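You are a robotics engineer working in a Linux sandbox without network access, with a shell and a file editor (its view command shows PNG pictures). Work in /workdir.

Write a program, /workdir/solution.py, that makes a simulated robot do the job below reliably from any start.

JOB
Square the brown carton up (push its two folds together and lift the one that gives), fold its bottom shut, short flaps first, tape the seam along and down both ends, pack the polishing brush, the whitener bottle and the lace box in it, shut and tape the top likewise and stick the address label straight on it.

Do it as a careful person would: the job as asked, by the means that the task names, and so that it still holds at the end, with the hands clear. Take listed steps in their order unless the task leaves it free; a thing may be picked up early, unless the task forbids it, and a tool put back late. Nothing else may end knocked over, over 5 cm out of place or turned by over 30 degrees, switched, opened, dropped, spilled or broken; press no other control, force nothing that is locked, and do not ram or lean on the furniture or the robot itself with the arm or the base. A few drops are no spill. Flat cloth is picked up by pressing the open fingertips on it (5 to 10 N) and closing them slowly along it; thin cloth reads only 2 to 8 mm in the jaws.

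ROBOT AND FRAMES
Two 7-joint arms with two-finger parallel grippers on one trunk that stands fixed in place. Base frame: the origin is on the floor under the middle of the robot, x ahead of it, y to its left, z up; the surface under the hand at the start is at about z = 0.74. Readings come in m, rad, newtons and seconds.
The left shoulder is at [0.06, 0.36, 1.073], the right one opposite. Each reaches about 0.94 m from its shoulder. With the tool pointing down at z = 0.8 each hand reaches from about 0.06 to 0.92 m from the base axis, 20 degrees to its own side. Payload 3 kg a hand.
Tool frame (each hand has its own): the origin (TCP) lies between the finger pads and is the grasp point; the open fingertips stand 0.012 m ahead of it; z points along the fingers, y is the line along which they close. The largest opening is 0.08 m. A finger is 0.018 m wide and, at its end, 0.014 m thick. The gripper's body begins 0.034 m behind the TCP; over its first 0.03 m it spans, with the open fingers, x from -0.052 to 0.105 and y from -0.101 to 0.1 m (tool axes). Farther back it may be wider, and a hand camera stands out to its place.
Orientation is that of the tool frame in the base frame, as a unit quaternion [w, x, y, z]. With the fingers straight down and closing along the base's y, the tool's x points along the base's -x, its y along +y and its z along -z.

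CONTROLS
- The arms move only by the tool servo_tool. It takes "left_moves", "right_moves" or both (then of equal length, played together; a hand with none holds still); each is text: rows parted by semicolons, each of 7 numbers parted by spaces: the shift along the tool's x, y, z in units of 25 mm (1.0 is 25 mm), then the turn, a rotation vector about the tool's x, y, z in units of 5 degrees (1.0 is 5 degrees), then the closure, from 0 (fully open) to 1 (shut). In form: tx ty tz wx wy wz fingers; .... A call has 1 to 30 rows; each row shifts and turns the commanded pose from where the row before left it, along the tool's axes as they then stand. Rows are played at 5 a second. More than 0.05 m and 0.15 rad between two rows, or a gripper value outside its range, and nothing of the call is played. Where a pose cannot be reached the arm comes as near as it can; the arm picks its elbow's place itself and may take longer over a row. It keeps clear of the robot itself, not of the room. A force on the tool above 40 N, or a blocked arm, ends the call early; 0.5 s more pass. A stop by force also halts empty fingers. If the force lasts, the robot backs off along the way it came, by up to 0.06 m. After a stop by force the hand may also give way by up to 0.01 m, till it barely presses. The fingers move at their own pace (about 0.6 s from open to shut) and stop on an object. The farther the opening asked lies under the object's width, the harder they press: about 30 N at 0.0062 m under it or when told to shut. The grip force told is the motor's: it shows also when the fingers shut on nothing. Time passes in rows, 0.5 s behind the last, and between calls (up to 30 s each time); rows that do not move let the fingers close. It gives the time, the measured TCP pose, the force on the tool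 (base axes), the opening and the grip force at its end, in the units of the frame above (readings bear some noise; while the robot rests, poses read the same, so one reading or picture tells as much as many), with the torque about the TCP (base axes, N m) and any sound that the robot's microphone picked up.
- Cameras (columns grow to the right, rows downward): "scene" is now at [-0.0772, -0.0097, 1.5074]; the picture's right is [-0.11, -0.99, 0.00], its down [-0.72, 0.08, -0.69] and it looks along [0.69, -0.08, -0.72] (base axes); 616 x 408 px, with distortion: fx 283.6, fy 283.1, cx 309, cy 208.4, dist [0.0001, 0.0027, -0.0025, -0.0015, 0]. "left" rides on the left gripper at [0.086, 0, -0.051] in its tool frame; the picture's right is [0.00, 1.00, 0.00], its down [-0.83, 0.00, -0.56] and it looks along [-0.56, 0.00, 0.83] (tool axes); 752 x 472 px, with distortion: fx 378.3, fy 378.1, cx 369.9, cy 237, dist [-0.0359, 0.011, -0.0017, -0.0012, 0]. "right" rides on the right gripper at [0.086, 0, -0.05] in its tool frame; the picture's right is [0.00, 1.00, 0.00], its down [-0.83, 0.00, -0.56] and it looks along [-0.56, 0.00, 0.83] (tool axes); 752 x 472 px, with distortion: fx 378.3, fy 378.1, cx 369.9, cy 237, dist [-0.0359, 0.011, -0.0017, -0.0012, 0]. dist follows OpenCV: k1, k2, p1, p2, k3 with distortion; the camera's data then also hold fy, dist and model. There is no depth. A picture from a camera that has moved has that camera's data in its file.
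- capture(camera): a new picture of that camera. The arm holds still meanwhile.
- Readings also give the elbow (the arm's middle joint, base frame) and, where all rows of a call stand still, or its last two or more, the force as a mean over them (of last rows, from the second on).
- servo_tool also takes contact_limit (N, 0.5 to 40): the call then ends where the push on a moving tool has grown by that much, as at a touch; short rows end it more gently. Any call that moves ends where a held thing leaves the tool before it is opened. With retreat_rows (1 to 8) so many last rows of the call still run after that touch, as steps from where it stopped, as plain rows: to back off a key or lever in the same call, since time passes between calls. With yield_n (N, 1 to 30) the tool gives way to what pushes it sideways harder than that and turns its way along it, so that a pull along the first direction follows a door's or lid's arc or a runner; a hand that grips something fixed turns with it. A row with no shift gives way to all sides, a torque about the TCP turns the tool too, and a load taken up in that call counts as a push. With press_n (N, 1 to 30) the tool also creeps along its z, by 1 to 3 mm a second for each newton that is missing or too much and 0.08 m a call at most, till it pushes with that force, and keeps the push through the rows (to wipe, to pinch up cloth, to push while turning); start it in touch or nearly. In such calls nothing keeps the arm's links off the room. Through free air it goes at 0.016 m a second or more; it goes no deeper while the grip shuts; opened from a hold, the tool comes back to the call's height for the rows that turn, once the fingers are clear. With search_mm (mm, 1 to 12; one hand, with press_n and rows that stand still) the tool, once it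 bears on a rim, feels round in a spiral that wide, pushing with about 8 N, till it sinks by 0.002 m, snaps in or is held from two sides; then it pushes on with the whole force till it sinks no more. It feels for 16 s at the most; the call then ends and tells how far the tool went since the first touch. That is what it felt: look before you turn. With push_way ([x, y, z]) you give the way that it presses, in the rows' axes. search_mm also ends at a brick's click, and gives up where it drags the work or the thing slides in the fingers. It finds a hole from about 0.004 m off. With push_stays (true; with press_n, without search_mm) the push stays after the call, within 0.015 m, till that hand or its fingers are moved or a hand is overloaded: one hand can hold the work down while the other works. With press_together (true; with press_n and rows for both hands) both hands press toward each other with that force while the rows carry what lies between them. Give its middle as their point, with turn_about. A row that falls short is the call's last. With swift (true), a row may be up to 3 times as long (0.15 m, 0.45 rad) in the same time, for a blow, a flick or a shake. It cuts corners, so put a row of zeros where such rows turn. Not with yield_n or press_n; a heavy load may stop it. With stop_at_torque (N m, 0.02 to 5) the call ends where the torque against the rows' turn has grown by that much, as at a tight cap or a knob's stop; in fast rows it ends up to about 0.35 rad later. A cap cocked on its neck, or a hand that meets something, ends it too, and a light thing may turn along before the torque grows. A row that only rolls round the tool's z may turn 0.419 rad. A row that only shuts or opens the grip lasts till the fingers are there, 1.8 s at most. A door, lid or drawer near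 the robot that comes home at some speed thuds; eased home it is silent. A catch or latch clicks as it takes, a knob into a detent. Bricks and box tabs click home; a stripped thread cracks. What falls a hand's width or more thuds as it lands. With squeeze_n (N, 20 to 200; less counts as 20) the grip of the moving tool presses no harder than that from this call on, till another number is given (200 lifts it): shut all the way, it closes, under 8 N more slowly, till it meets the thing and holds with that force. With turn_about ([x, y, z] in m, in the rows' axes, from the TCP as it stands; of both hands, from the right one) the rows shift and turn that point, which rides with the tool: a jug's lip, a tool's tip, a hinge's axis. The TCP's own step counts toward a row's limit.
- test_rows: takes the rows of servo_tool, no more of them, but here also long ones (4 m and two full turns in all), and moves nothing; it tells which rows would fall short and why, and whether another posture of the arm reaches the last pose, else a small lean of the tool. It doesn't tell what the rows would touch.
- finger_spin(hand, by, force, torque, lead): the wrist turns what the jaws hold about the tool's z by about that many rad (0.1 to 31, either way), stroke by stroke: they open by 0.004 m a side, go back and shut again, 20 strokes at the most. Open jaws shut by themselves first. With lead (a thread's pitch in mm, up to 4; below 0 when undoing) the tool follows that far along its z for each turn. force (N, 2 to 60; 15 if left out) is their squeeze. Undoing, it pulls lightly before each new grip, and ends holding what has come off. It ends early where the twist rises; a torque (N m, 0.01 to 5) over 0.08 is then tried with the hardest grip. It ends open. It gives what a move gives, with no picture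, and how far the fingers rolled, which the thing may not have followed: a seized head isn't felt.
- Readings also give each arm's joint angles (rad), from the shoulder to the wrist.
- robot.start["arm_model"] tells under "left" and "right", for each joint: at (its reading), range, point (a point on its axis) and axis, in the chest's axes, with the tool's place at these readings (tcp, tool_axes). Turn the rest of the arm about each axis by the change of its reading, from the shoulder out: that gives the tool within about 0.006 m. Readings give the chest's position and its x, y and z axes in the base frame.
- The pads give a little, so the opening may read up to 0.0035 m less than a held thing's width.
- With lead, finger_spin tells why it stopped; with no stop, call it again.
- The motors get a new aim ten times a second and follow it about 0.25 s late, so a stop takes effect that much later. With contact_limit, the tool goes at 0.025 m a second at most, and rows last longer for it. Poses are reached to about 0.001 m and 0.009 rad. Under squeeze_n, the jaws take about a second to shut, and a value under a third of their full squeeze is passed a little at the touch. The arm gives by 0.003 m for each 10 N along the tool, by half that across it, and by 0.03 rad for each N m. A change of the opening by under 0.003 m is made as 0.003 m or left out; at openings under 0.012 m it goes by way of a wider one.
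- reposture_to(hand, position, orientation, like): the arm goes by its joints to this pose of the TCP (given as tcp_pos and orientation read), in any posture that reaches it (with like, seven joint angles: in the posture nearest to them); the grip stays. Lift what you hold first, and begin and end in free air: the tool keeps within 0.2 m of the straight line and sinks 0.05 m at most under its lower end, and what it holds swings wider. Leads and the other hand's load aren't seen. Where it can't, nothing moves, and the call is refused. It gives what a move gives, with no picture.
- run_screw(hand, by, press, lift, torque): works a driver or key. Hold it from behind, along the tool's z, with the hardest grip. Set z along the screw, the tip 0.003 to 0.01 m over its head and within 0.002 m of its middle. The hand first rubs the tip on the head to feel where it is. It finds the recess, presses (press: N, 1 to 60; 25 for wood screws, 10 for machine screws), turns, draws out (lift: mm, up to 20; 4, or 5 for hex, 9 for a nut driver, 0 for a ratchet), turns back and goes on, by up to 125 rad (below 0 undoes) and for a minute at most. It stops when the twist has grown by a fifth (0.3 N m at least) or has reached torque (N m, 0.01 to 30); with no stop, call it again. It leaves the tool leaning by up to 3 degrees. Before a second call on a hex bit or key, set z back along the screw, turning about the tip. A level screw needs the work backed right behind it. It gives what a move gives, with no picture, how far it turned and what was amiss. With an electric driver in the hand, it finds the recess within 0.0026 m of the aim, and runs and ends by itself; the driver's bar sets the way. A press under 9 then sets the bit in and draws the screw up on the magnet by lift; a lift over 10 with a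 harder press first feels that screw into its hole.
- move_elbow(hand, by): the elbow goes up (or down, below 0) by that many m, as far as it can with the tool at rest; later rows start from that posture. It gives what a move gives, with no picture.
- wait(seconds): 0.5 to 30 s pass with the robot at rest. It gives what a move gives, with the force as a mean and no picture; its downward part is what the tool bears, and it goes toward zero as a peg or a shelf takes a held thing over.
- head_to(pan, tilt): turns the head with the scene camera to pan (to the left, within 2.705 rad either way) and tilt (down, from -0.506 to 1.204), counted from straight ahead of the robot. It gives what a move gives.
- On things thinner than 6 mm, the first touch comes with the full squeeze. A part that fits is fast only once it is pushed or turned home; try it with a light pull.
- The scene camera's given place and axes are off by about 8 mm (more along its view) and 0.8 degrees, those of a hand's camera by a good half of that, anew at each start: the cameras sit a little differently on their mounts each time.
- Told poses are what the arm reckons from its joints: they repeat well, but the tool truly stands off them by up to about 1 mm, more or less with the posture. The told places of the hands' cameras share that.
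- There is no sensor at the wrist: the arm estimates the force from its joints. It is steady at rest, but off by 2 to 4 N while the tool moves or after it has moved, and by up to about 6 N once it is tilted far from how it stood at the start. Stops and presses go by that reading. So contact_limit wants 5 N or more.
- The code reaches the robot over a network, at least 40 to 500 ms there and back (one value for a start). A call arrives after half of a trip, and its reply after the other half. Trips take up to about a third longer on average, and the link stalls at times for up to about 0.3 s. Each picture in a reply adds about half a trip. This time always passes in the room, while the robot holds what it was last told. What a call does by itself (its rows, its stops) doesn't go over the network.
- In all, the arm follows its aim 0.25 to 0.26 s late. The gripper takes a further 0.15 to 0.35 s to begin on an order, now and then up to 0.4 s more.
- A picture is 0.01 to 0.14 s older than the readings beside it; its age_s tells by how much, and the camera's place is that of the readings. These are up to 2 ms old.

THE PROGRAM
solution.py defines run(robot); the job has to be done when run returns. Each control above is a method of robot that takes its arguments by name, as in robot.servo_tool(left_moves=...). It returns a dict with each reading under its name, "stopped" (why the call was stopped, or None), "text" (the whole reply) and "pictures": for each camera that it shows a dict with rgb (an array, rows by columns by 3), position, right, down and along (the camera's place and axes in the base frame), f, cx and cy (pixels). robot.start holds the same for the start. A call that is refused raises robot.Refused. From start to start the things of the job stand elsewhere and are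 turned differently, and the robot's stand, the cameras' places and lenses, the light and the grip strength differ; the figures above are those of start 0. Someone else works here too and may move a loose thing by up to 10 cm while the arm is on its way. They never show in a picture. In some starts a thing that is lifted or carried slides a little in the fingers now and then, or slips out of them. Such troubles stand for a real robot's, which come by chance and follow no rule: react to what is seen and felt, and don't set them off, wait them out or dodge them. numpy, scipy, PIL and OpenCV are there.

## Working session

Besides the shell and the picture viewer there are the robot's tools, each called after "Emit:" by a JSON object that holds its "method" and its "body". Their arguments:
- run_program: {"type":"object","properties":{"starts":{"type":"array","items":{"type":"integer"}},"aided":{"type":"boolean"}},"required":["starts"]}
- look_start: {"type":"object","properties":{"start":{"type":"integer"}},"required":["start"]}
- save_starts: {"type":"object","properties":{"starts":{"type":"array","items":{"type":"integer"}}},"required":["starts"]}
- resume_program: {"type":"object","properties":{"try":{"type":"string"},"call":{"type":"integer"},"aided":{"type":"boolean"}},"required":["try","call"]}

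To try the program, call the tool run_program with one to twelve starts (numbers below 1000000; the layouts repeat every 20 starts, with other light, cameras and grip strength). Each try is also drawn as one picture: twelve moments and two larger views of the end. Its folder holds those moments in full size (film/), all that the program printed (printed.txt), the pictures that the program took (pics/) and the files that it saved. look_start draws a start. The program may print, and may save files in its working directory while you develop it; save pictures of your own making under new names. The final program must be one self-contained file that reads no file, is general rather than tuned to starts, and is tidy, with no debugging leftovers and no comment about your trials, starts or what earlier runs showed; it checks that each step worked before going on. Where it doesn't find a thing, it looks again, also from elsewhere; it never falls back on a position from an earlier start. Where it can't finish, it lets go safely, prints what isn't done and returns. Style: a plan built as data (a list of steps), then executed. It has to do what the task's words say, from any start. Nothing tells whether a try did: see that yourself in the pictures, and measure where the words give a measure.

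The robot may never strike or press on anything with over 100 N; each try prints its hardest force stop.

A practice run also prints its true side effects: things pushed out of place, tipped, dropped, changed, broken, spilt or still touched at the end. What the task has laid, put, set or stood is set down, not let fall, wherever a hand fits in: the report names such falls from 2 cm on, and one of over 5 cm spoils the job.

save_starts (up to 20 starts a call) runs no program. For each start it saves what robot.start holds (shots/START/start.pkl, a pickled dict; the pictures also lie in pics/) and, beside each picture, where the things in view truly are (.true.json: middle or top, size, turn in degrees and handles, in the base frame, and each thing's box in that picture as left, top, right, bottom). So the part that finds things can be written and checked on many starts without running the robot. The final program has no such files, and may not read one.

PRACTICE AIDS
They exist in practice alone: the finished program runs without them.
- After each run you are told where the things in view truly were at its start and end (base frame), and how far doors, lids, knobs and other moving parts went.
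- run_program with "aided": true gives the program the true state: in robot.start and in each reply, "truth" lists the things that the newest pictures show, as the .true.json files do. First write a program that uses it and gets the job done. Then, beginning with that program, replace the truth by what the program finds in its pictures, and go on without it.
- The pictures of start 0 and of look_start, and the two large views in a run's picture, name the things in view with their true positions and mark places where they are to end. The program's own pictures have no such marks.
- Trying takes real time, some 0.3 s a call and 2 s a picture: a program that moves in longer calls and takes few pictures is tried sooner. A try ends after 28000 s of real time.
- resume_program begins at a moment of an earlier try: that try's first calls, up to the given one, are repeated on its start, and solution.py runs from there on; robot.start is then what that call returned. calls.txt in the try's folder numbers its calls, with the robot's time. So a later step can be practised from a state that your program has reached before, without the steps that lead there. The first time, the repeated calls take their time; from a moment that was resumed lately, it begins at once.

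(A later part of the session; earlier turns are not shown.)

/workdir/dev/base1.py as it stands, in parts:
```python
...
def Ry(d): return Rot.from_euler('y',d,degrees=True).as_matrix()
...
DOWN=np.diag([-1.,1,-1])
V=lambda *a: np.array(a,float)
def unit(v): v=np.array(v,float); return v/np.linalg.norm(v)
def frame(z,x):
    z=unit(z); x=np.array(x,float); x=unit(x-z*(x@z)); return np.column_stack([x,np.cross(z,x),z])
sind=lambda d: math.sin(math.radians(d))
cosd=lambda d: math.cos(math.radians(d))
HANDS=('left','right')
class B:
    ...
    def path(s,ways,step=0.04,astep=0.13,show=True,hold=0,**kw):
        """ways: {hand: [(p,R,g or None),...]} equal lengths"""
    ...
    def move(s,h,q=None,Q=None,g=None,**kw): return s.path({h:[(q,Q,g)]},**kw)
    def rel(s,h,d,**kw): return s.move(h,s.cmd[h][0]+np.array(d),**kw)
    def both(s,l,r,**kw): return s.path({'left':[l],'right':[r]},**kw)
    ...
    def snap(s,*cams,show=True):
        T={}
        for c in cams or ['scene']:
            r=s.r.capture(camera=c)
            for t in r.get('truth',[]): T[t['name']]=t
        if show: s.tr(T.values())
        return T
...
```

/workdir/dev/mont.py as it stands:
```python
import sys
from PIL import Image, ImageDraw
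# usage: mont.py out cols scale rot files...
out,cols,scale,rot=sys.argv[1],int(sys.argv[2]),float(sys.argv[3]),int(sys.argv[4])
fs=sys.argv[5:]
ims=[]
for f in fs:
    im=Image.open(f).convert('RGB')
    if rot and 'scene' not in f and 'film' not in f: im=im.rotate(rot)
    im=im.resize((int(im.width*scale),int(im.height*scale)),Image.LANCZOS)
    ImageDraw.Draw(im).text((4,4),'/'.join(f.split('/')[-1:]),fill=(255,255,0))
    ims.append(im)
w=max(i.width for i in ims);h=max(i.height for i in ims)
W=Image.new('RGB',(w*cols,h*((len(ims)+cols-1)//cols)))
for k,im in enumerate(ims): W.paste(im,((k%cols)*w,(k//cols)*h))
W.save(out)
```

Emit:
{"method": "resume_program", "body": {"try": "007_start4", "call": 13, "aided": true}}

```text
start 4: the program ran to its end; ended at 47 s after 10 calls; force stops 0; side effects: wj polisher is still touched; picture: runs/008_start4/film.png
truly, at the start (base frame, m): brown carton middle [0.43, -0.065, 0.742], turned -90.0 degrees; polishing brush middle [0.375, 0.137, 0.759], turned 168.0 degrees; brown carton inside top [0.385, -0.065, 0.828], turned -90.0 degrees; whitener bottle middle [0.444, 0.233, 0.775], turned 16.0 degrees; lace box middle [0.348, 0.26, 0.755], turned -9.0 degrees; address label middle [0.54, 0.18, 0.815], turned -90.0 degrees; leaflet middle [0.799, -0.15, 0.873], turned -90.0 degrees; label feeder middle [0.566, 0.18, 0.777], turned -90.0 degrees; steel rod middle [0.455, 0.452, 0.762], turned 0.0 degrees; brown carton back top flap middle [0.524, -0.235, 0.752], turned to 0.0 degrees (shut 90.0, open 0.0); steel rod middle [0.455, 0.486, 0.762], turned 0.0 degrees; brown carton front top flap middle [0.524, -0.065, 0.742], turned to 0.0 degrees (shut 90.0, open 0.0); brown carton left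 top flap middle [0.52, -0.03, 0.749], turned to 0.0 degrees (shut 90.0, open 0.0); steel rod middle [0.455, 0.52, 0.762], turned 0.0 degrees; brown carton back wall middle [0.43, -0.235, 0.752], turned to 178.0 degrees (shut 90.0, open 0.0); steel rod middle [0.455, 0.554, 0.762], turned 0.0 degrees
truly, at the end (base frame, m): brown carton middle [0.431, -0.231, 0.742], turned -90.0 degrees; polishing brush middle [0.376, 0.048, 0.759], turned 166.0 degrees; whitener bottle middle [0.444, 0.233, 0.775], turned 16.0 degrees; lace box middle [0.348, 0.26, 0.755], turned -9.0 degrees; address label middle [0.54, 0.18, 0.815], turned -90.0 degrees; brown carton left wall middle [0.432, -0.165, 0.81], turned to 49.4 degrees (shut 90.0, open 0.0); red tape gun middle [0.454, -0.486, 0.769], turned 10.0 degrees; brown carton right bottom flap middle [0.34, -0.407, 0.807], turned to -0.0 degrees (shut 90.0, open 0.0); brown carton back wall middle [0.43, -0.341, 0.875], turned to 130.6 degrees (shut 90.0, open 0.0); brown carton left bottom flap middle [0.342, -0.164, 0.81], turned to 0.0 degrees (shut 90.0, open 0.0); brown carton left top flap middle [0.522, -0.165, 0.81], turned to 0.0 degrees (shut 90.0, open 0.0); brown carton back top flap middle [0.524, -0.342, 0.875], turned to 0.0 degrees (shut 90.0, open 0.0); brown carton back bottom flap middle [0.337, -0.341, 0.875], turned to 0.0 degrees (shut 90.0, open 0.0); brown carton front bottom flap middle [0.337, -0.23, 0.742], turned to 0.0 degrees (shut 90.0, open 0.0); brown carton front top flap middle [0.525, -0.232, 0.742], turned to 0.0 degrees (shut 90.0, open 0.0); label feeder middle [0.566, 0.18, 0.777], turned -90.0 degrees
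truly, parts that move: brown carton back top flap turns from 90 (shut) to 0 (open) degrees: 0 at the start, 0 to 0 on the way, 0 at the end; brown carton front top flap turns from 90 (shut) to 0 (open) degrees: 0 at the start, 0 to 0 on the way, 0 at the end; brown carton left top flap turns from 90 (shut) to 0 (open) degrees: 0 at the start, 0 to 0 on the way, 0 at the end; brown carton back wall turns from 90 (shut) to 0 (open) degrees: 178 at the start, 65.8 to 178 on the way, 130.6 at the end; brown carton left wall turns from 90 (shut) to 0 (open) degrees: 2 at the start, 2 to 114.2 on the way, 49.4 at the end; brown carton left bottom flap turns from 90 (shut) to 0 (open) degrees: 0 at the start, 0 to 0 on the way, 0 at the end; brown carton back bottom flap turns from 90 (shut) to 0 (open) degrees: 0 at the start, 0 to 0 on the way, 0 at the end; brown carton front bottom flap turns from 90 (shut) to 0 (open) degrees: 0 at the start, 0 to 0 on the way, 0 at the end
[0.3, 7.5, -1.8] [0.9, -7.2, 6.6] 60.2 [0.43, -0.098, 0.743] 1 None
[0.4, 17.5, 16.4] [0.3, -7.4, 5.6] 76.1 [0.432, -0.136, 0.748] 3 None
[-0.4, 16.1, 17.3] [0.4, -6.9, 14.3] 90.4 [0.432, -0.179, 0.747] 3 None
[-0.6, 16.3, 17.3] [1.7, -2.8, 19.3] 100.2 [0.432, -0.206, 0.748] 3 None
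[-1.4, 8.3, 15.0] [-0.1, 4.0, 20.0] 114.1 [0.431, -0.24, 0.75] 4 None
   T: C [0.431, -0.241, 0.75] yaw -90.0 tilt 4 LW=114 LBF=0 LTF=0 RBF=-0 BW=66 BTF=0 BBF=0 FTF=0 FBF=0 RW=114 RTF=-0
   T: C [0.431, -0.231, 0.742] yaw -90.0 tilt 0 RW=49 LW=49 RTF=-0 RBF=-0 BW=131 LBF=0 LTF=0 BTF=0 BBF=0 FBF=0
   T: C [0.431, -0.231, 0.742] yaw -90.0 tilt 0 RW=49 LW=49 RTF=-0 RBF=-0 BW=131 LBF=0 LTF=0 BTF=0 BBF=0 FBF=0
```

```bash
cd /workdir; cat runs/007_start4/calls.txt | tail -8; R=$(ls -d runs/* | tail -1); python3 dev/mont.py my/m.png 3 0.8 180 $(ls $R/pics/*.png | tail -n 3)
```

```text
11 20.6 s servo_tool
12 22.7 s servo_tool
13 24.8 s servo_tool
14 25.2 s capture
15 25.7 s capture
16 27.1 s servo_tool
17 27.5 s capture
18 33.5 s wait
```

```bash
cd /workdir; cat > dev/ortho.py <<'E'
import pickle,numpy as np,cv2,json
def proj(p,P):
    d=P-p['position']; z=d@p['along']; x=d@p['right']/z; y=d@p['down']/z
    k1,k2,p1,p2,k3=p['dist']; r2=x*x+y*y; k=1+k1*r2+k2*r2*r2+k3*r2**3
    u=x*k+2*p1*x*y+p2*(r2+2*x*x); v=y*k+p1*(r2+2*y*y)+2*p2*x*y
    return np.stack([p['f']*u+p['cx'],p['fy']*v+p['cy']],-1)
def ortho(p,x0,x1,y0,y1,res,z=0.745):
    X,Y=np.meshgrid(np.arange(x1,x0,-res),np.arange(y1,y0,-res),indexing='ij')
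    uv=proj(p,np.stack([X,Y,np.full_like(X,z)],-1)).astype(np.float32)
    return cv2.remap(p['rgb'],uv[...,0],uv[...,1],cv2.INTER_LINEAR)
if __name__=='__main__':
    res=0.003; ims=[]
    for s in range(20):
        d=pickle.load(open(f'shots/{s}/start.pkl','rb'))
        im=ortho(d['scene'],0,0.95,-0.8,0.45,res).copy()
        px=lambda x,y:(int((0.45-y)/res),int((0.95-x)/res))
        for y in(0.36,-0.36): cv2.circle(im,px(0.06,y),int(0.07/res),(255,0,0),1)
        for x in(0.3,0.5,0.7):
            for y in(0.2,0,-0.2,-0.4): cv2.circle(im,px(x,y),1,(0,0,255),-1)
        cv2.putText(im,str(s),(5,20),0,0.7,(255,255,0),2); ims.append(im)
    W=np.vstack([np.hstack(ims[i*4:i*4+4]) for i in range(5)])
    cv2.imwrite('my/ortho.png',W[...,::-1])
E
python3 dev/ortho.py
```

```text
Traceback (most recent call last):
  File "/workdir/dev/ortho.py", line 15, in <module>
    im=ortho(d['scene'],0,0.95,-0.8,0.45,res).copy()
             ~^^^^^^^^^
KeyError: 'scene'
```

View /workdir/my/ortho.png

```text
The path /workdir/my/ortho.png does not exist. Please provide a valid path.
```

```bash
cd /workdir; sed -i "s/d\['scene'\]/d['pictures']['scene']/" dev/ortho.py; python3 dev/ortho.py
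```

```text
(no output)
```

View /workdir/my/ortho.png

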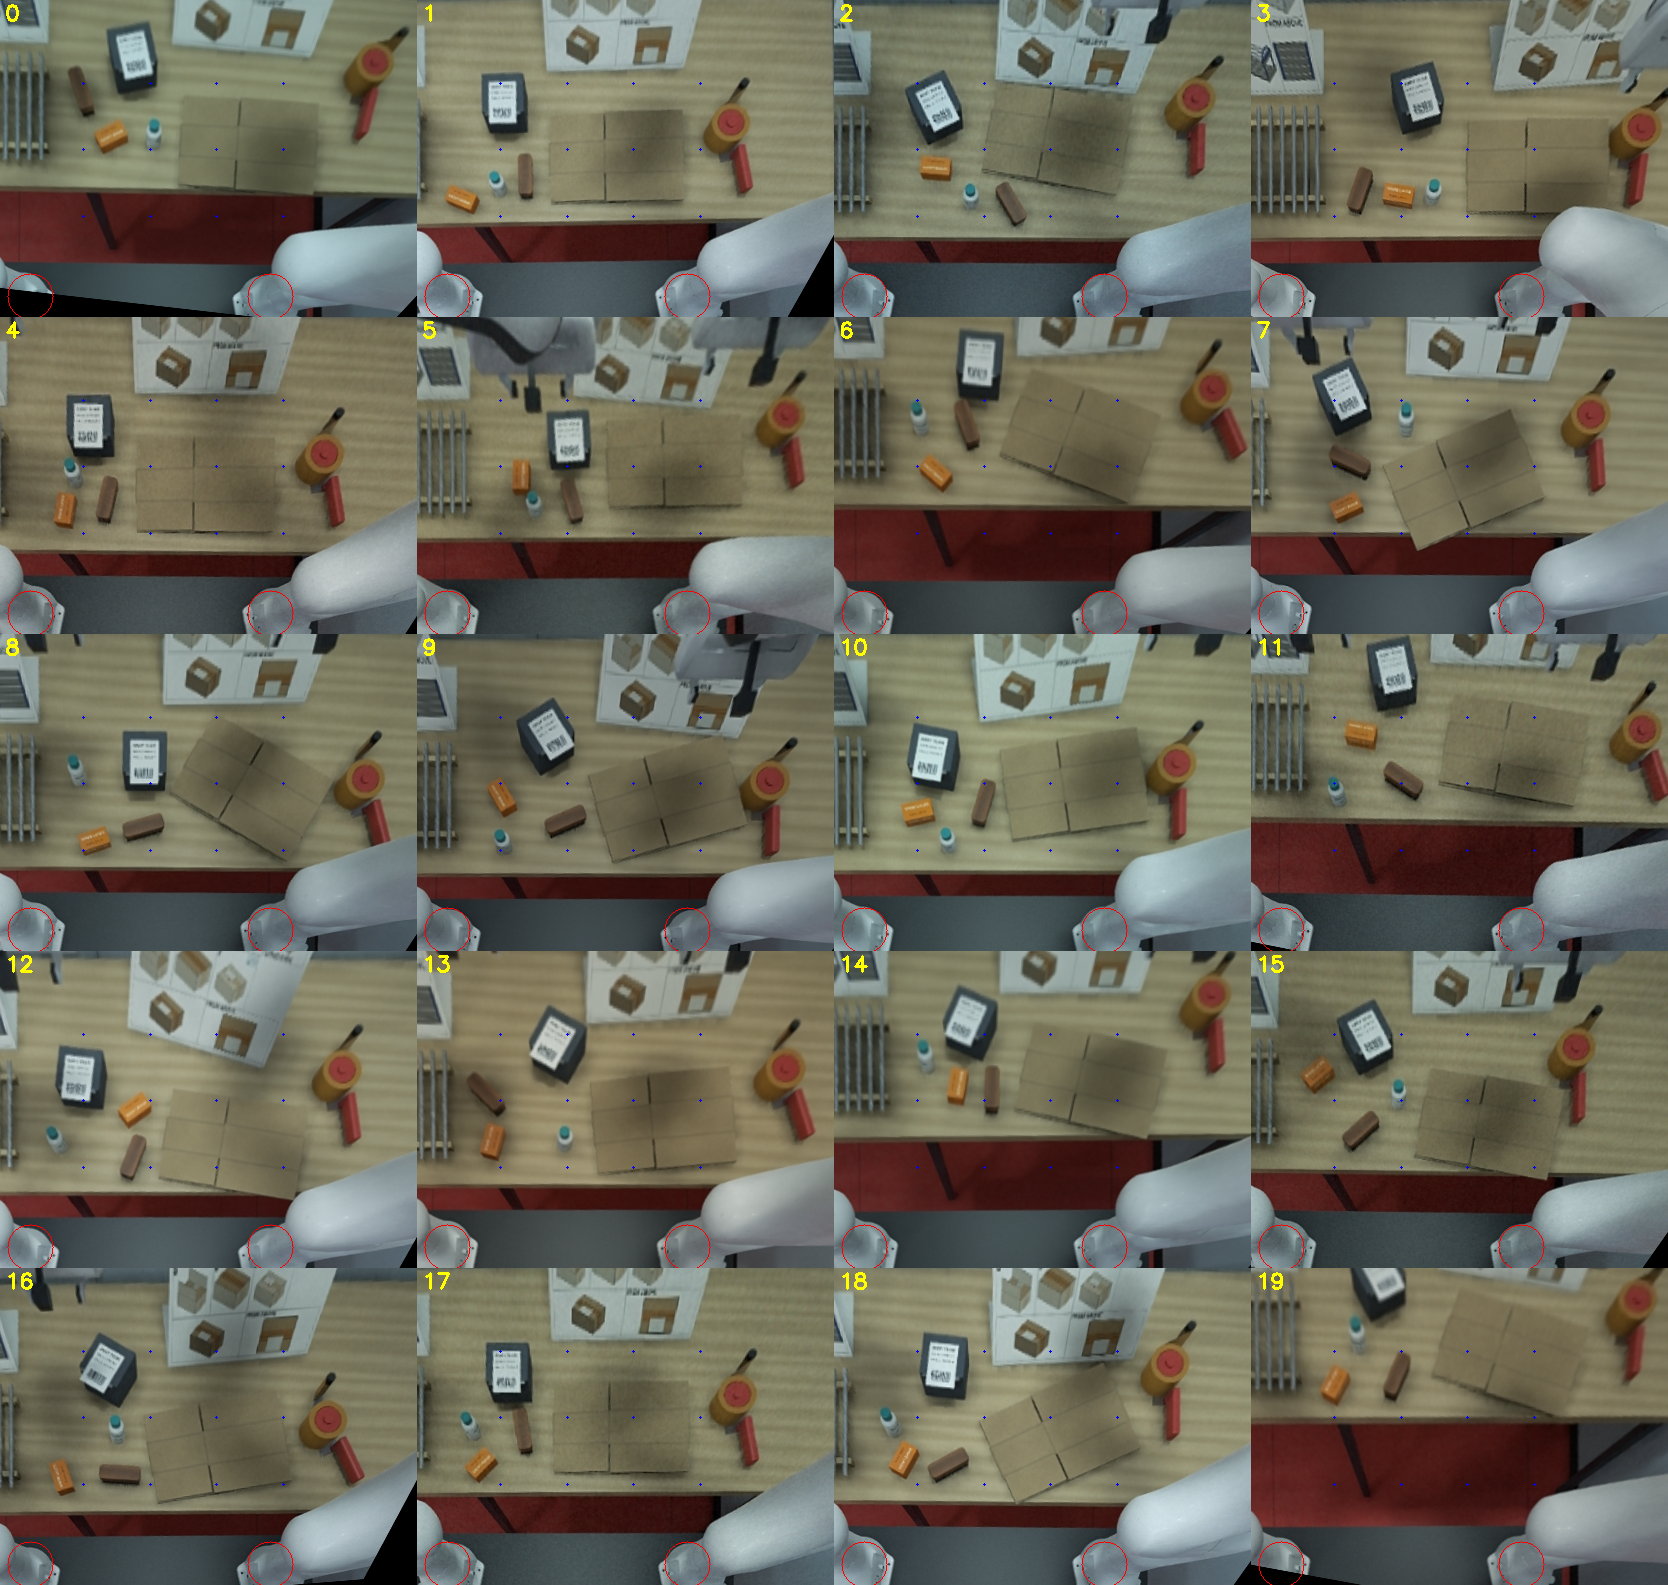

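```bash
cd /workdir
cat > dev/kin.py <<'E'
class Arm:
    """Batched kinematics and a ball model of one arm, in the base frame."""

    def __init__(self, model, chest):
        self.at = np.array(model["at"])
        self.low, self.high = np.array(model["range"]).T
        self.axis = np.array([unit(a) for a in model["axis"]])
        self.point = np.array(model["point"]) + chest
        self.tcp = np.array(model["tcp"]) + chest
        self.tool = Rot.from_matrix(np.array(model["tool_axes"]).T).as_matrix()
        self.cross = np.array([np.cross(np.eye(3), a) for a in self.axis])
        self.cross2 = self.cross @ self.cross

    def forward(self, q):
        """Joint points, joint axes, TCP and tool axes for postures q (n x 7)."""
        d = q - self.at
        R = np.broadcast_to(np.eye(3), (len(q), 3, 3))
        t = np.zeros((len(q), 3))
        points, axes = [], []
        for i in range(7):
            here = R @ self.point[i] + t
            points.append(here)
            axes.append(R @ self.axis[i])
            s, c = np.sin(d[:, i, None, None]), np.cos(d[:, i, None, None])
            R = R @ (np.eye(3) + s * self.cross[i] + (1 - c) * self.cross2[i])
            t = here - R @ self.point[i]
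        return np.stack(points, 1), np.stack(axes, 1), R @ self.tcp + t, R @ self.tool

    def solve(self, q, p, R, steps, ease=0.15):
        """Postures near q that reach the poses (p, R), eased away from the joint limits, and the miss in m."""
        mid, half = (self.low + self.high) / 2, (self.high - self.low) / 2
        for k in range(steps + 1):
            points, axes, tcp, tool = self.forward(q)
            err = np.hstack([p - tcp, 0.3 * Rot.from_matrix(R @ tool.transpose(0, 2, 1)).as_rotvec()])
            if k == steps:
                return q, np.linalg.norm(err, axis=1)
            J = np.concatenate([np.cross(axes, tcp[:, None] - points), 0.3 * axes], 2)
            u = (q - mid) / half
            free = -ease * (k < steps - 2) * (0.5 * u + 2 * u ** 7)
            weight = np.where(np.abs(u) > 0.999, 0.02, 1.0)[:, :, None] * J
            rest = err - np.einsum("nij,ni->nj", J, free)
            x = np.linalg.solve(J.transpose(0, 2, 1) @ weight + 2e-4 * np.eye(6), rest[..., None])
            dq = (weight @ x)[..., 0] + free
            dq /= np.maximum(1, np.abs(dq).max(1, keepdims=True) / 0.5)
            q = np.clip(q + dq, self.low, self.high)

    def margin(self, q):
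        return np.minimum(q - self.low, self.high - q).min(-1)

    def balls(self, q):
        """Centres (n x m x 3) and radii of balls that cover the arm up to the wrist."""
        P, A, _, _ = self.forward(q)
        up = np.array([0, 0, 1.0])
        along = A[:, 4] * np.sign(np.sum(A[:, 4] * (P[:, 4] - P[:, 3]), 1))[:, None]
        out = [(P[:, 0] - k * up, 0.072) for k in (0.1, 0.2, 0.3)]
        out += [(P[:, 1] + k * A[:, 1], 0.068) for k in (-0.055, 0.055)]
        out += [(P[:, 1] + k * (P[:, 2] - P[:, 1]), 0.064) for k in (0.3, 0.55, 0.8)]
        out += [(P[:, 3] + k * A[:, 3], 0.064) for k in (-0.05, 0.05)]
        out += [(P[:, 4] - k * along, 0.06) for k in (0.3, 0.23)]
        out += [(P[:, 4] - k * along + 0.075 * A[:, 5], 0.04) for k in (0.16, 0.1, 0.05)]
        out += [(P[:, 4] + k * A[:, 5], 0.055) for k in (0.0, 0.07)]
        return np.stack([c for c, _ in out], 1), np.array([r for _, r in out])


def hand_balls(gap):
    """Centres (tool axes) and radii of balls that cover the hand: finger balls first."""
    out = []
    for s in (-1, 1):
        out += [((0, s * (gap / 2 + 0.007), 0.004), 0.009), ((0, s * (gap / 2 + 0.011), -0.009), 0.010),
                ((0, s * (gap / 2 + 0.017), -0.023), 0.012)]
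    out += [((0, y, -0.054), 0.022) for y in np.linspace(-0.082, 0.082, 9)]
    out += [((0, y, -0.08), 0.028) for y in np.linspace(-0.076, 0.076, 5)]
    out += [((-0.041, y, z), 0.014) for y in (-0.008, 0.008) for z in (-0.055, -0.072)]
    out += [((0.093, 0, -0.06), 0.022), ((0.06, 0, -0.075), 0.012)]
    out += [((0, 0, z), 0.048) for z in (-0.125, -0.165, -0.205, -0.24)]
    out += [((0, -0.065, -0.122), 0.028), ((0, 0.07, -0.112), 0.02)]
    return np.array([c for c, _ in out], float), np.array([r for _, r in out])
E
cat > dev/t_kin.py <<'E'
import pickle,sys,time
exec(open('dev/base1.py').read()); exec(open('dev/kin.py').read())
sys.path.insert(0,'dev'); from ortho import proj
ims=[]
for s in (5,13):
    d=pickle.load(open(f'shots/{s}/start.pkl','rb'))
    p=d['pictures']['scene']; im=cv2.resize(p['rgb'],None,fx=1.4,fy=1.4)
    for h in HANDS:
        a=Arm(d['arm_model'][h],np.array(d['chest position']))
        q=np.array([d[h+'_joint angles']]); c,r=a.balls(q); _,_,t,R=a.forward(q)
        hc,hr=hand_balls(0.08); C=np.vstack([c[0],hc@R[0].T+t[0]]); r=np.r_[r,hr]
        for cc,rr in zip(C,r):
            z=(cc-p['position'])@p['along']
            if z>0.15:
                u=proj(p,cc)*1.4; cv2.circle(im,(int(u[0]),int(u[1])),int(1.4*p['f']*rr/z),(255,0,0),1)
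    ims.append(im)
cv2.imwrite('my/m.png',np.hstack(ims)[...,::-1])
d=pickle.load(open(f'shots/4/start.pkl','rb')); a=Arm(d['arm_model']['left'],np.array(d['chest position']))
print(a.forward(np.array([[0.021, -0.51, 0.002, 2.503, 0.003, 1.147, 0.019]]))[2:], a.at)
t=time.time(); q,e=a.solve(np.tile(a.at,(500,1)),np.array([0.45,0.35,1.1]),DOWN,20); print(q[0],e[0],time.time()-t)
E
python3 dev/t_kin.py
```

```text
(array([[0.4502, 0.3506, 1.1001]]), array([[[-1.    ,  0.0026,  0.0016],
        [ 0.0026,  1.    , -0.0018],
        [-0.0016, -0.0018, -1.    ]]])) [ 0.0866 -0.4534  0.1128  2.4918  0.0551  1.0999  0.1621]
[-0.0385 -0.5103  0.0574  2.5022  0.0307  1.1492 -0.0009] 3.5197654155953766e-09 0.05020880699157715
```

View /workdir/my/m.png

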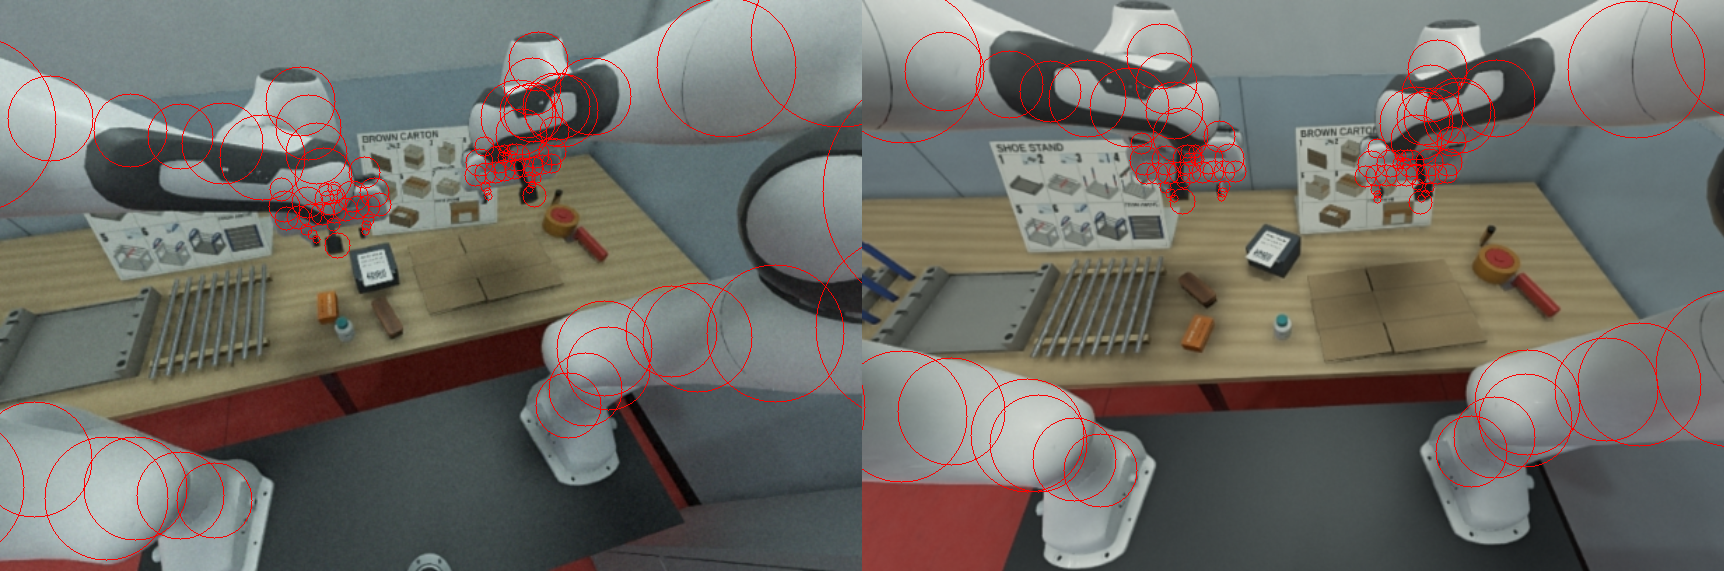

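```bash
cd /workdir; python3 - <<'E'
s=open('dev/kin.py').read()
s=s.replace("""        self.cross2 = self.cross @ self.cross
""","""        self.cross2 = self.cross @ self.cross
        self.inward = -np.sign(self.point[0, 1])
""")
s=s.replace("+ 0.075 * A[:, 5], 0.04)","+ 0.075 * self.inward * A[:, 5], 0.04)").replace("(P[:, 4] + k * A[:, 5], 0.055)","(P[:, 4] + k * self.inward * A[:, 5], 0.055)")
s=s.replace("out += [((0, -0.065, -0.122), 0.028), ((0, 0.07, -0.112), 0.02)]","out += [((0, y, -0.12), 0.028) for y in (-0.065, 0.065)]")
open('dev/kin.py','w').write(s)
E
cat >> dev/base1.py <<'E'
def cst(b):
    T={t['name']:t for t in b.last['truth']}
    c=T.get('brown carton',{})
    w=[T[k]['now'] for k in ('brown carton left wall','brown carton right wall') if k in T]
    print('   ',b.last['left_contact_force'],b.last['right_contact_force'],w[:1],c.get('centre'),c.get('yaw'),c.get('tilt'),' '.join(''.join(w[0] for w in n.split()[2:]).upper()+f"={t['now']:.0f}" for n,t in T.items() if 'flap' in n and abs(t['now'])>0.9),(b.last['stopped'] or '')[:80])
E
cat dev/base1.py - > solution.py <<'E'
def run(robot):
    b=B(robot)
    robot.head_to(pan=-0.2,tilt=0.9)
    x=0.48; yA=0.055
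    def P(h,y,z,lean):
        s=1 if h=='left' else -1
        R=frame([0,-s*sind(lean),-cosd(lean)],[0,1,0])
        return V(x,y,z)-R@V(-s*0.009,0,0.012),R,1
    ll,zl,lr=6,0.7432,8
    b.both(P('left',yA+0.007,0.9,ll),P('right',yA-0.417,0.9,lr),show=False)
    b.both(P('left',yA+0.007,zl,ll),P('right',yA-0.417,0.749,lr),show=False); b.snap(show=False)
    def st(th):
        d=np.interp(th,[2,10,30],[0.007,0.005,0.001]); a=yA-np.interp(th,[2,90],[0,0.03])
        t=0.0035
        y1=a+t*sind(th)
        zb=0.057*cosd(ll)+0.043*sind(ll); lat=0.043*cosd(ll)-0.057*sind(ll)
        y2=a+t/sind(th)-zb/math.tan(math.radians(th))+lat
        return P('left',max(y1,y2)-d,zl,ll),P('right',a-0.24-0.17*cosd(th)+d,0.743+0.17*sind(th),lr)
    b.both(*st(2),hold=2,step=0.002,show=False); cst(b)
    for a0,a1 in ((2,8),(8,30),(30,60),(60,90),(90,25)):
        W=[st(a) for a in np.linspace(a0,a1,12)[1:]]
        b.path({'left':[w[0] for w in W],'right':[w[1] for w in W]},hold=2,show=False); cst(b)
        if b.last['stopped']: return
    b.both((b.cmd['left'][0]+V(0,0.01,0),),(b.cmd['right'][0]+V(0,-0.02,0),),show=False)
    b.both(([0.4,0.1,1.0],),([0.45,-0.5,1.05],),show=False)
    T=b.snap()
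    f=T['brown carton back bottom flap']; print(f)
    c=V(*f['centre']); e=V(c[0]-0.043,c[1]+0.06,c[2])
    RP=lambda p: frame([cosd(p),0,-sind(p)],[0,1,0])
    b.move('left',e+V(-0.06,0,0.1),RP(45),0,show=False)
    b.move('left',e+V(-0.05,0,0.02),RP(45),0,show=False)
    b.move('left',e+V(0.025,0,0.0),RP(45),0); b.snap('scene','left')
    # hook up
    piv=V(e[0]+0.274,e[1],0.74)
    def at(a): return piv+Ry(a)@(e+V(0.012,0,0)-piv)
    b.path({'left':[(at(a)+V(0,0,0.03*(1-a/45)),RP(45)) for a in range(5,46,5)]},show=False); cst(b); b.snap('scene','left')
    b.move('left',g=1); cst(b)
    b.path({'left':[(at(a)+V(-0.15*(a-45)/45,0,0.01*(a-45)/45),RP(a)) for a in range(50,91,5)]},show=False); cst(b); b.snap('scene')
    b.rel('left',[0,0,-0.01],step=0.003); cst(b)
    b.move('left',g=0.4); cst(b)
    b.rel('left',[0,0,0.1]); b.snap('scene')
E
```

```text
(no output)
```

Emit:
{"method": "run_program", "body": {"starts": [1], "aided": true}}

```text
start 1: the program ran to its end; ended at 55 s after 28 calls; force stops 0; side effects: none; picture: runs/009_start1/film.png
truly, at the start (base frame, m): brown carton middle [0.48, -0.065, 0.742], turned -90.0 degrees; polishing brush middle [0.415, 0.125, 0.759], turned 0.0 degrees; brown carton inside top [0.435, -0.065, 0.828], turned -90.0 degrees; whitener bottle middle [0.387, 0.207, 0.775], turned 10.0 degrees; lace box middle [0.353, 0.321, 0.755], turned 67.0 degrees; address label middle [0.59, 0.18, 0.815], turned -90.0 degrees; brown carton back top flap middle [0.574, -0.235, 0.752], turned to 0.0 degrees (shut 90.0, open 0.0); steel rod middle [0.505, 0.452, 0.762], turned 0.0 degrees; brown carton back wall middle [0.48, -0.235, 0.752], turned to 178.0 degrees (shut 90.0, open 0.0); steel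 rod middle [0.505, 0.486, 0.762], turned 0.0 degrees; label feeder middle [0.616, 0.18, 0.777], turned -90.0 degrees; steel rod middle [0.505, 0.52, 0.762], turned 0.0 degrees; brown carton back bottom flap middle [0.386, -0.235, 0.752], turned to 0.0 degrees (shut 90.0, open 0.0); brown carton front top flap middle [0.574, -0.065, 0.742], turned to 0.0 degrees (shut 90.0, open 0.0); steel rod middle [0.505, 0.554, 0.762], turned 0.0 degrees; brown carton left top flap middle [0.57, -0.03, 0.749], turned to 0.0 degrees (shut 90.0, open 0.0)
truly, at the end (base frame, m): brown carton middle [0.479, -0.073, 0.742], turned -90.0 degrees; polishing brush middle [0.415, 0.125, 0.759], turned 0.0 degrees; brown carton inside top [0.435, -0.073, 0.828], turned -90.0 degrees; whitener bottle middle [0.387, 0.207, 0.775], turned 10.0 degrees; lace box middle [0.353, 0.321, 0.755], turned 67.0 degrees; address label middle [0.59, 0.18, 0.815], turned -90.0 degrees; red tape gun middle [0.504, -0.486, 0.769], turned 10.0 degrees; brown carton back top flap middle [0.573, -0.227, 0.817], turned to 0.0 degrees (shut 90.0, open 0.0); brown carton back wall middle [0.48, -0.227, 0.817], turned to 155.0 degrees (shut 90.0, open 0.0); brown carton back bottom flap middle [0.386, -0.227, 0.818], turned to -0.3 degrees (shut 90.0, open 0.0); brown carton left top flap middle [0.569, -0.029, 0.781], turned to 0.0 degrees (shut 90.0, open 0.0); brown carton left wall middle [0.479, -0.029, 0.781], turned to 25.0 degrees (shut 90.0, open 0.0); brown carton right bottom flap middle [0.39, -0.271, 0.778], turned to -0.0 degrees (shut 90.0, open 0.0); brown carton front top flap middle [0.573, -0.073, 0.742], turned to 0.1 degrees (shut 90.0, open 0.0); brown carton left bottom flap middle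 [0.389, -0.029, 0.781], turned to 0.0 degrees (shut 90.0, open 0.0); brown carton front bottom flap middle [0.385, -0.073, 0.742], turned to 0.0 degrees (shut 90.0, open 0.0)
truly, parts that move: brown carton back top flap turns from 90 (shut) to 0 (open) degrees: 0 at the start, 0 to 0 on the way, 0 at the end; brown carton back wall turns from 90 (shut) to 0 (open) degrees: 178 at the start, 91 to 178 on the way, 155 at the end; brown carton back bottom flap turns from 90 (shut) to 0 (open) degrees: 0 at the start, -0.3 to 0 on the way, -0.3 at the end; brown carton front top flap turns from 90 (shut) to 0 (open) degrees: 0 at the start, 0 to 0.1 on the way, 0.1 at the end; brown carton left top flap turns from 90 (shut) to 0 (open) degrees: 0 at the start, 0 to 0 on the way, 0 at the end; brown carton left wall turns from 90 (shut) to 0 (open) degrees: 2 at the start, 2 to 89 on the way, 25 at the end; brown carton left bottom flap turns from 90 (shut) to 0 (open) degrees: 0 at the start, 0 to 0 on the way, 0 at the end; brown carton front bottom flap turns from 90 (shut) to 0 (open) degrees: 0 at the start, 0 to 0 on the way, 0 at the end
    [0.3, 17.0, 0.3] [-0.9, -16.5, 0.8] [2.0] [0.48, -0.065, 0.742] -90.0 0  
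    [0.0, 12.1, -0.7] [-1.6, -11.7, 0.1] [7.7] [0.48, -0.067, 0.742] -90.0 0  
    [0.5, 5.9, -2.2] [-1.5, -5.3, -0.2] [26.3] [0.479, -0.073, 0.744] -90.0 1  
    [-0.6, 3.3, 0.4] [-0.2, -3.3, 0.1] [58.7] [0.48, -0.083, 0.742] -90.0 0  
    [1.1, 3.5, 3.3] [-1.8, -3.5, 4.5] [89.0] [0.48, -0.093, 0.742] -90.0 0  
    [1.1, 3.5, -0.3] [-1.5, -4.3, 4.1] [24.8] [0.479, -0.073, 0.742] -90.0 0  
   T: C [0.479, -0.073, 0.742] yaw -90.0 tilt 0 in [0.435, -0.073, 0.828] LBF=0 LW=25 LTF=0 FBF=0 FTF=0 BW=155 RBF=-0 BBF=0
{'name': 'brown carton back bottom flap', 'centre': [0.386, -0.227, 0.817], 'handles': [[0.351, -0.266, 0.817]], 'moves': 'turns', 'axis': [0.0, -1.0, 0.0], 'pivot': [0.429, -0.227, 0.817], 'now': 0.0, 'shut_open': [90.0, 0.0]}
  l t 38.6 [ 0.3679 -0.1677  0.817 ] err [-0.1 -0.7  0. ] 0.2 F [-0.5, -0.3, 1.3] gap 0.0799 
   T: C [0.479, -0.073, 0.742] yaw -90.0 tilt 0 in [0.435, -0.073, 0.828] BBF=0 RBF=-0 FBF=0 BW=155 LBF=0 LW=25 BTF=0 FTF=0 LTF=0
    [-1.9, -1.7, 1.4] [-0.8, 0.0, 0.2] [25.0] [0.479, -0.073, 0.742] -90.0 0  
   T: C [0.479, -0.073, 0.742] yaw -90.0 tilt 0 in [0.435, -0.073, 0.828] BW=155 BTF=0 BBF=-0 LW=25 RBF=-0 LTF=0 LBF=0 FTF=0 FBF=0
  l t 46.2 [ 0.4863 -0.1667  0.9795] err [ 0.1  0.3 -0.2] 0.1 F [-1.9, -1.6, 1.4] gap 0.0 
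    [-1.9, -1.6, 1.4] [-1.0, 0.4, 0.6] [25.0] [0.479, -0.073, 0.742] -90.0 0  
    [-0.8, -0.7, 0.2] [-1.2, 1.2, 0.7] [25.0] [0.479, -0.073, 0.742] -90.0 0  
   T: C [0.479, -0.073, 0.742] yaw -90.0 tilt 0 in [0.435, -0.073, 0.828] BTF=0 BW=155 BBF=-0 LTF=0 LW=25 FTF=0 RBF=-0 LBF=0 FBF=0
  l t 51.3 [ 0.5437 -0.167   1.002 ] err [-0.3  0.   0. ] 0.2 F [0.6, 0.0, 1.6] gap 0.0 
    [0.6, 0.0, 1.6] [-1.2, 0.0, 0.7] [25.0] [0.479, -0.073, 0.742] -90.0 0  
  l t 52.8 [ 0.5439 -0.1669  1.0024] err [-0.1  0.1  0.4] 0.2 F [0.5, 0.0, 1.5] gap 0.0482 
    [0.5, 0.0, 1.5] [-1.1, -0.2, 0.6] [25.0] [0.479, -0.073, 0.742] -90.0 0  
  l t 54.5 [ 0.5437 -0.1673  1.1021] err [-0.3 -0.3  0.1] 0.2 F [1.0, -0.1, -0.3] gap 0.0482 
   T: C [0.479, -0.073, 0.742] yaw -90.0 tilt 0 in [0.435, -0.073, 0.828] BTF=0 BW=155 BBF=-0 LTF=0 LW=25 RBF=-0 FTF=0 LBF=0 FBF=0
```

```bash
cd /workdir; cat > dev/last.sh <<'E'
#!/bin/bash
# last.sh N [cols] [scale]: montage of the last N pictures of the newest run
R=$(ls -d /workdir/runs/* | tail -1); python3 /workdir/dev/mont.py /workdir/my/m.png ${2:-3} ${3:-0.7} 180 $(ls $R/pics/*.png | tail -n $1); echo $R; tail -1 $R/calls.txt
E
chmod +x dev/last.sh; dev/last.sh 6; head -12 $(ls -d /workdir/runs/* | tail -1)/printed.txt | cut -c1-150
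```

```text
/workdir/runs/009_start1
28 55.0 s capture
    [0.3, 17.0, 0.3] [-0.9, -16.5, 0.8] [2.0] [0.48, -0.065, 0.742] -90.0 0  
    [0.0, 12.1, -0.7] [-1.6, -11.7, 0.1] [7.7] [0.48, -0.067, 0.742] -90.0 0  
    [0.5, 5.9, -2.2] [-1.5, -5.3, -0.2] [26.3] [0.479, -0.073, 0.744] -90.0 1  
    [-0.6, 3.3, 0.4] [-0.2, -3.3, 0.1] [58.7] [0.48, -0.083, 0.742] -90.0 0  
    [1.1, 3.5, 3.3] [-1.8, -3.5, 4.5] [89.0] [0.48, -0.093, 0.742] -90.0 0  
    [1.1, 3.5, -0.3] [-1.5, -4.3, 4.1] [24.8] [0.479, -0.073, 0.742] -90.0 0  
   T: C [0.479, -0.073, 0.742] yaw -90.0 tilt 0 in [0.435, -0.073, 0.828] LBF=0 LW=25 LTF=0 FBF=0 FTF=0 BW=155 RBF=-0 BBF=0
{'name': 'brown carton back bottom flap', 'centre': [0.386, -0.227, 0.817], 'handles': [[0.351, -0.266, 0.817]], 'moves': 'turns', 'axis': [0.0, -1.0,
  l t 38.6 [ 0.3679 -0.1677  0.817 ] err [-0.1 -0.7  0. ] 0.2 F [-0.5, -0.3, 1.3] gap 0.0799 
   T: C [0.479, -0.073, 0.742] yaw -90.0 tilt 0 in [0.435, -0.073, 0.828] BBF=0 RBF=-0 FBF=0 BW=155 LBF=0 LW=25 BTF=0 FTF=0 LTF=0
    [-1.9, -1.7, 1.4] [-0.8, 0.0, 0.2] [25.0] [0.479, -0.073, 0.742] -90.0 0  
   T: C [0.479, -0.073, 0.742] yaw -90.0 tilt 0 in [0.435, -0.073, 0.828] BW=155 BTF=0 BBF=-0 LW=25 RBF=-0 LTF=0 LBF=0 FTF=0 FBF=0
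```

View /workdir/my/m.png

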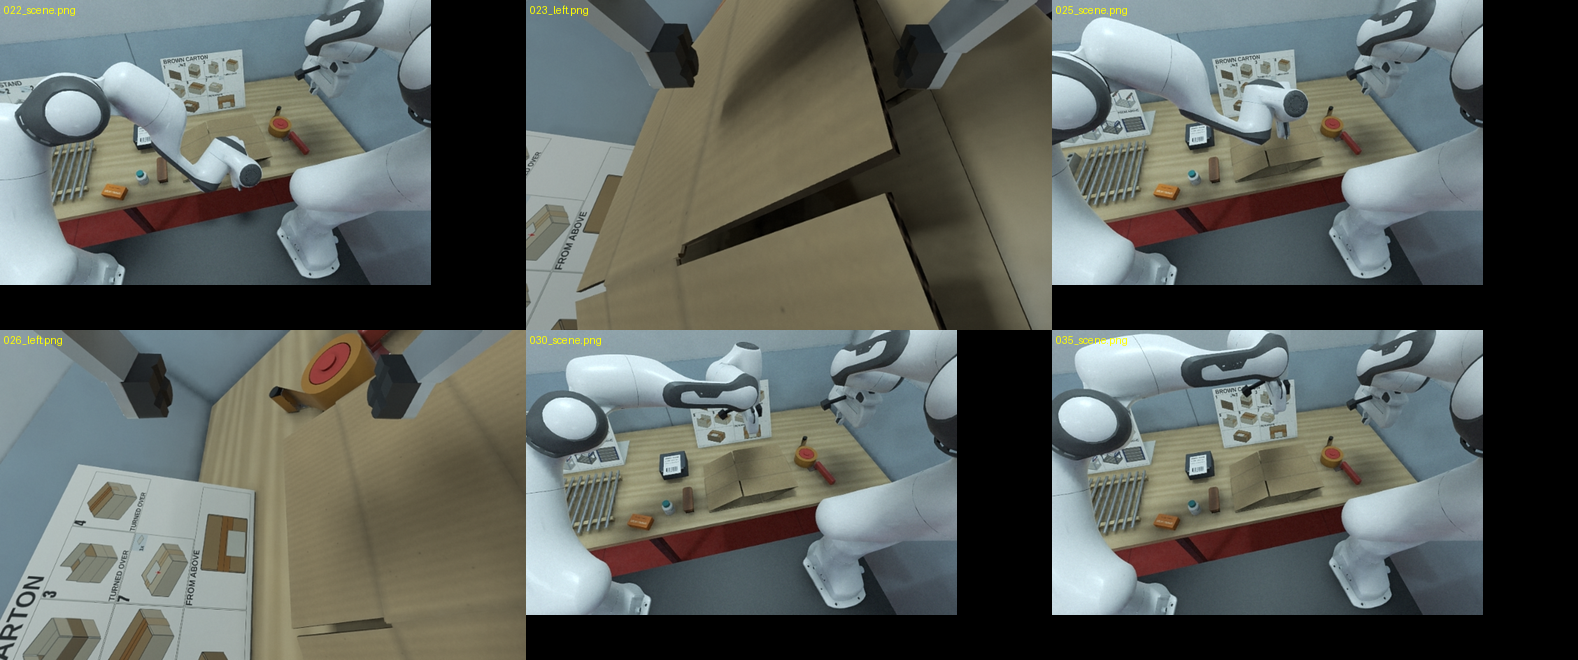

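```bash
cd /workdir; sed -n 11,20p runs/009_start1/calls.txt; cat dev/base1.py - > solution.py <<'E'
def run(robot):
    b=B(robot)
    T=b.snap()
    f=T['brown carton back bottom flap']
    c=V(*f['centre']); e=V(c[0]-0.043,c[1]+0.075,c[2]-0.002)
    RP=lambda p: frame([cosd(p),0,-sind(p)],[0,1,0])
    H=lambda pt,p,gap: (pt-RP(p)@V(0,-gap/2,-0.013),RP(p),1-gap/0.08)
    b.move('left',*H(e+V(-0.06,0,0.08),40,0.05),show=False)
    b.move('left',*H(e+V(-0.04,0,-0.008),40,0.05),show=False)
    b.move('left',*H(e+V(0,0,-0.008),40,0.05))
    piv=V(e[0]+0.274,e[1],0.74)
    def at(a): return piv+Ry(a)@(e-piv)
    b.path({'left':[H(at(a),40,0.05) for a in range(0,36,5)]},show=False); cst(b); b.snap('scene','left')
    b.path({'left':[H(at(35),40,g) for g in (0.04,0.03,0.02,0.01,0.0)]},hold=3); cst(b)
    b.path({'left':[H(at(a)+V(-0.13*(a-35)/55,0,0.01*(a-35)/55),max(a,40),0) for a in range(40,91,5)]},show=False); cst(b); b.snap('scene')
    b.rel('left',[0,0,-0.01],step=0.003); cst(b)
    b.move('left',g=0.4); cst(b)
    b.rel('left',[0,0,0.1]); b.snap('scene')
E
```

```text
11 29.9 s servo_tool
12 32.2 s servo_tool
13 32.7 s capture
14 35.7 s servo_tool
15 37.3 s servo_tool
16 38.6 s servo_tool
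17 39.0 s capture
18 39.7 s capture
19 42.9 s servo_tool
20 43.3 s capture
```

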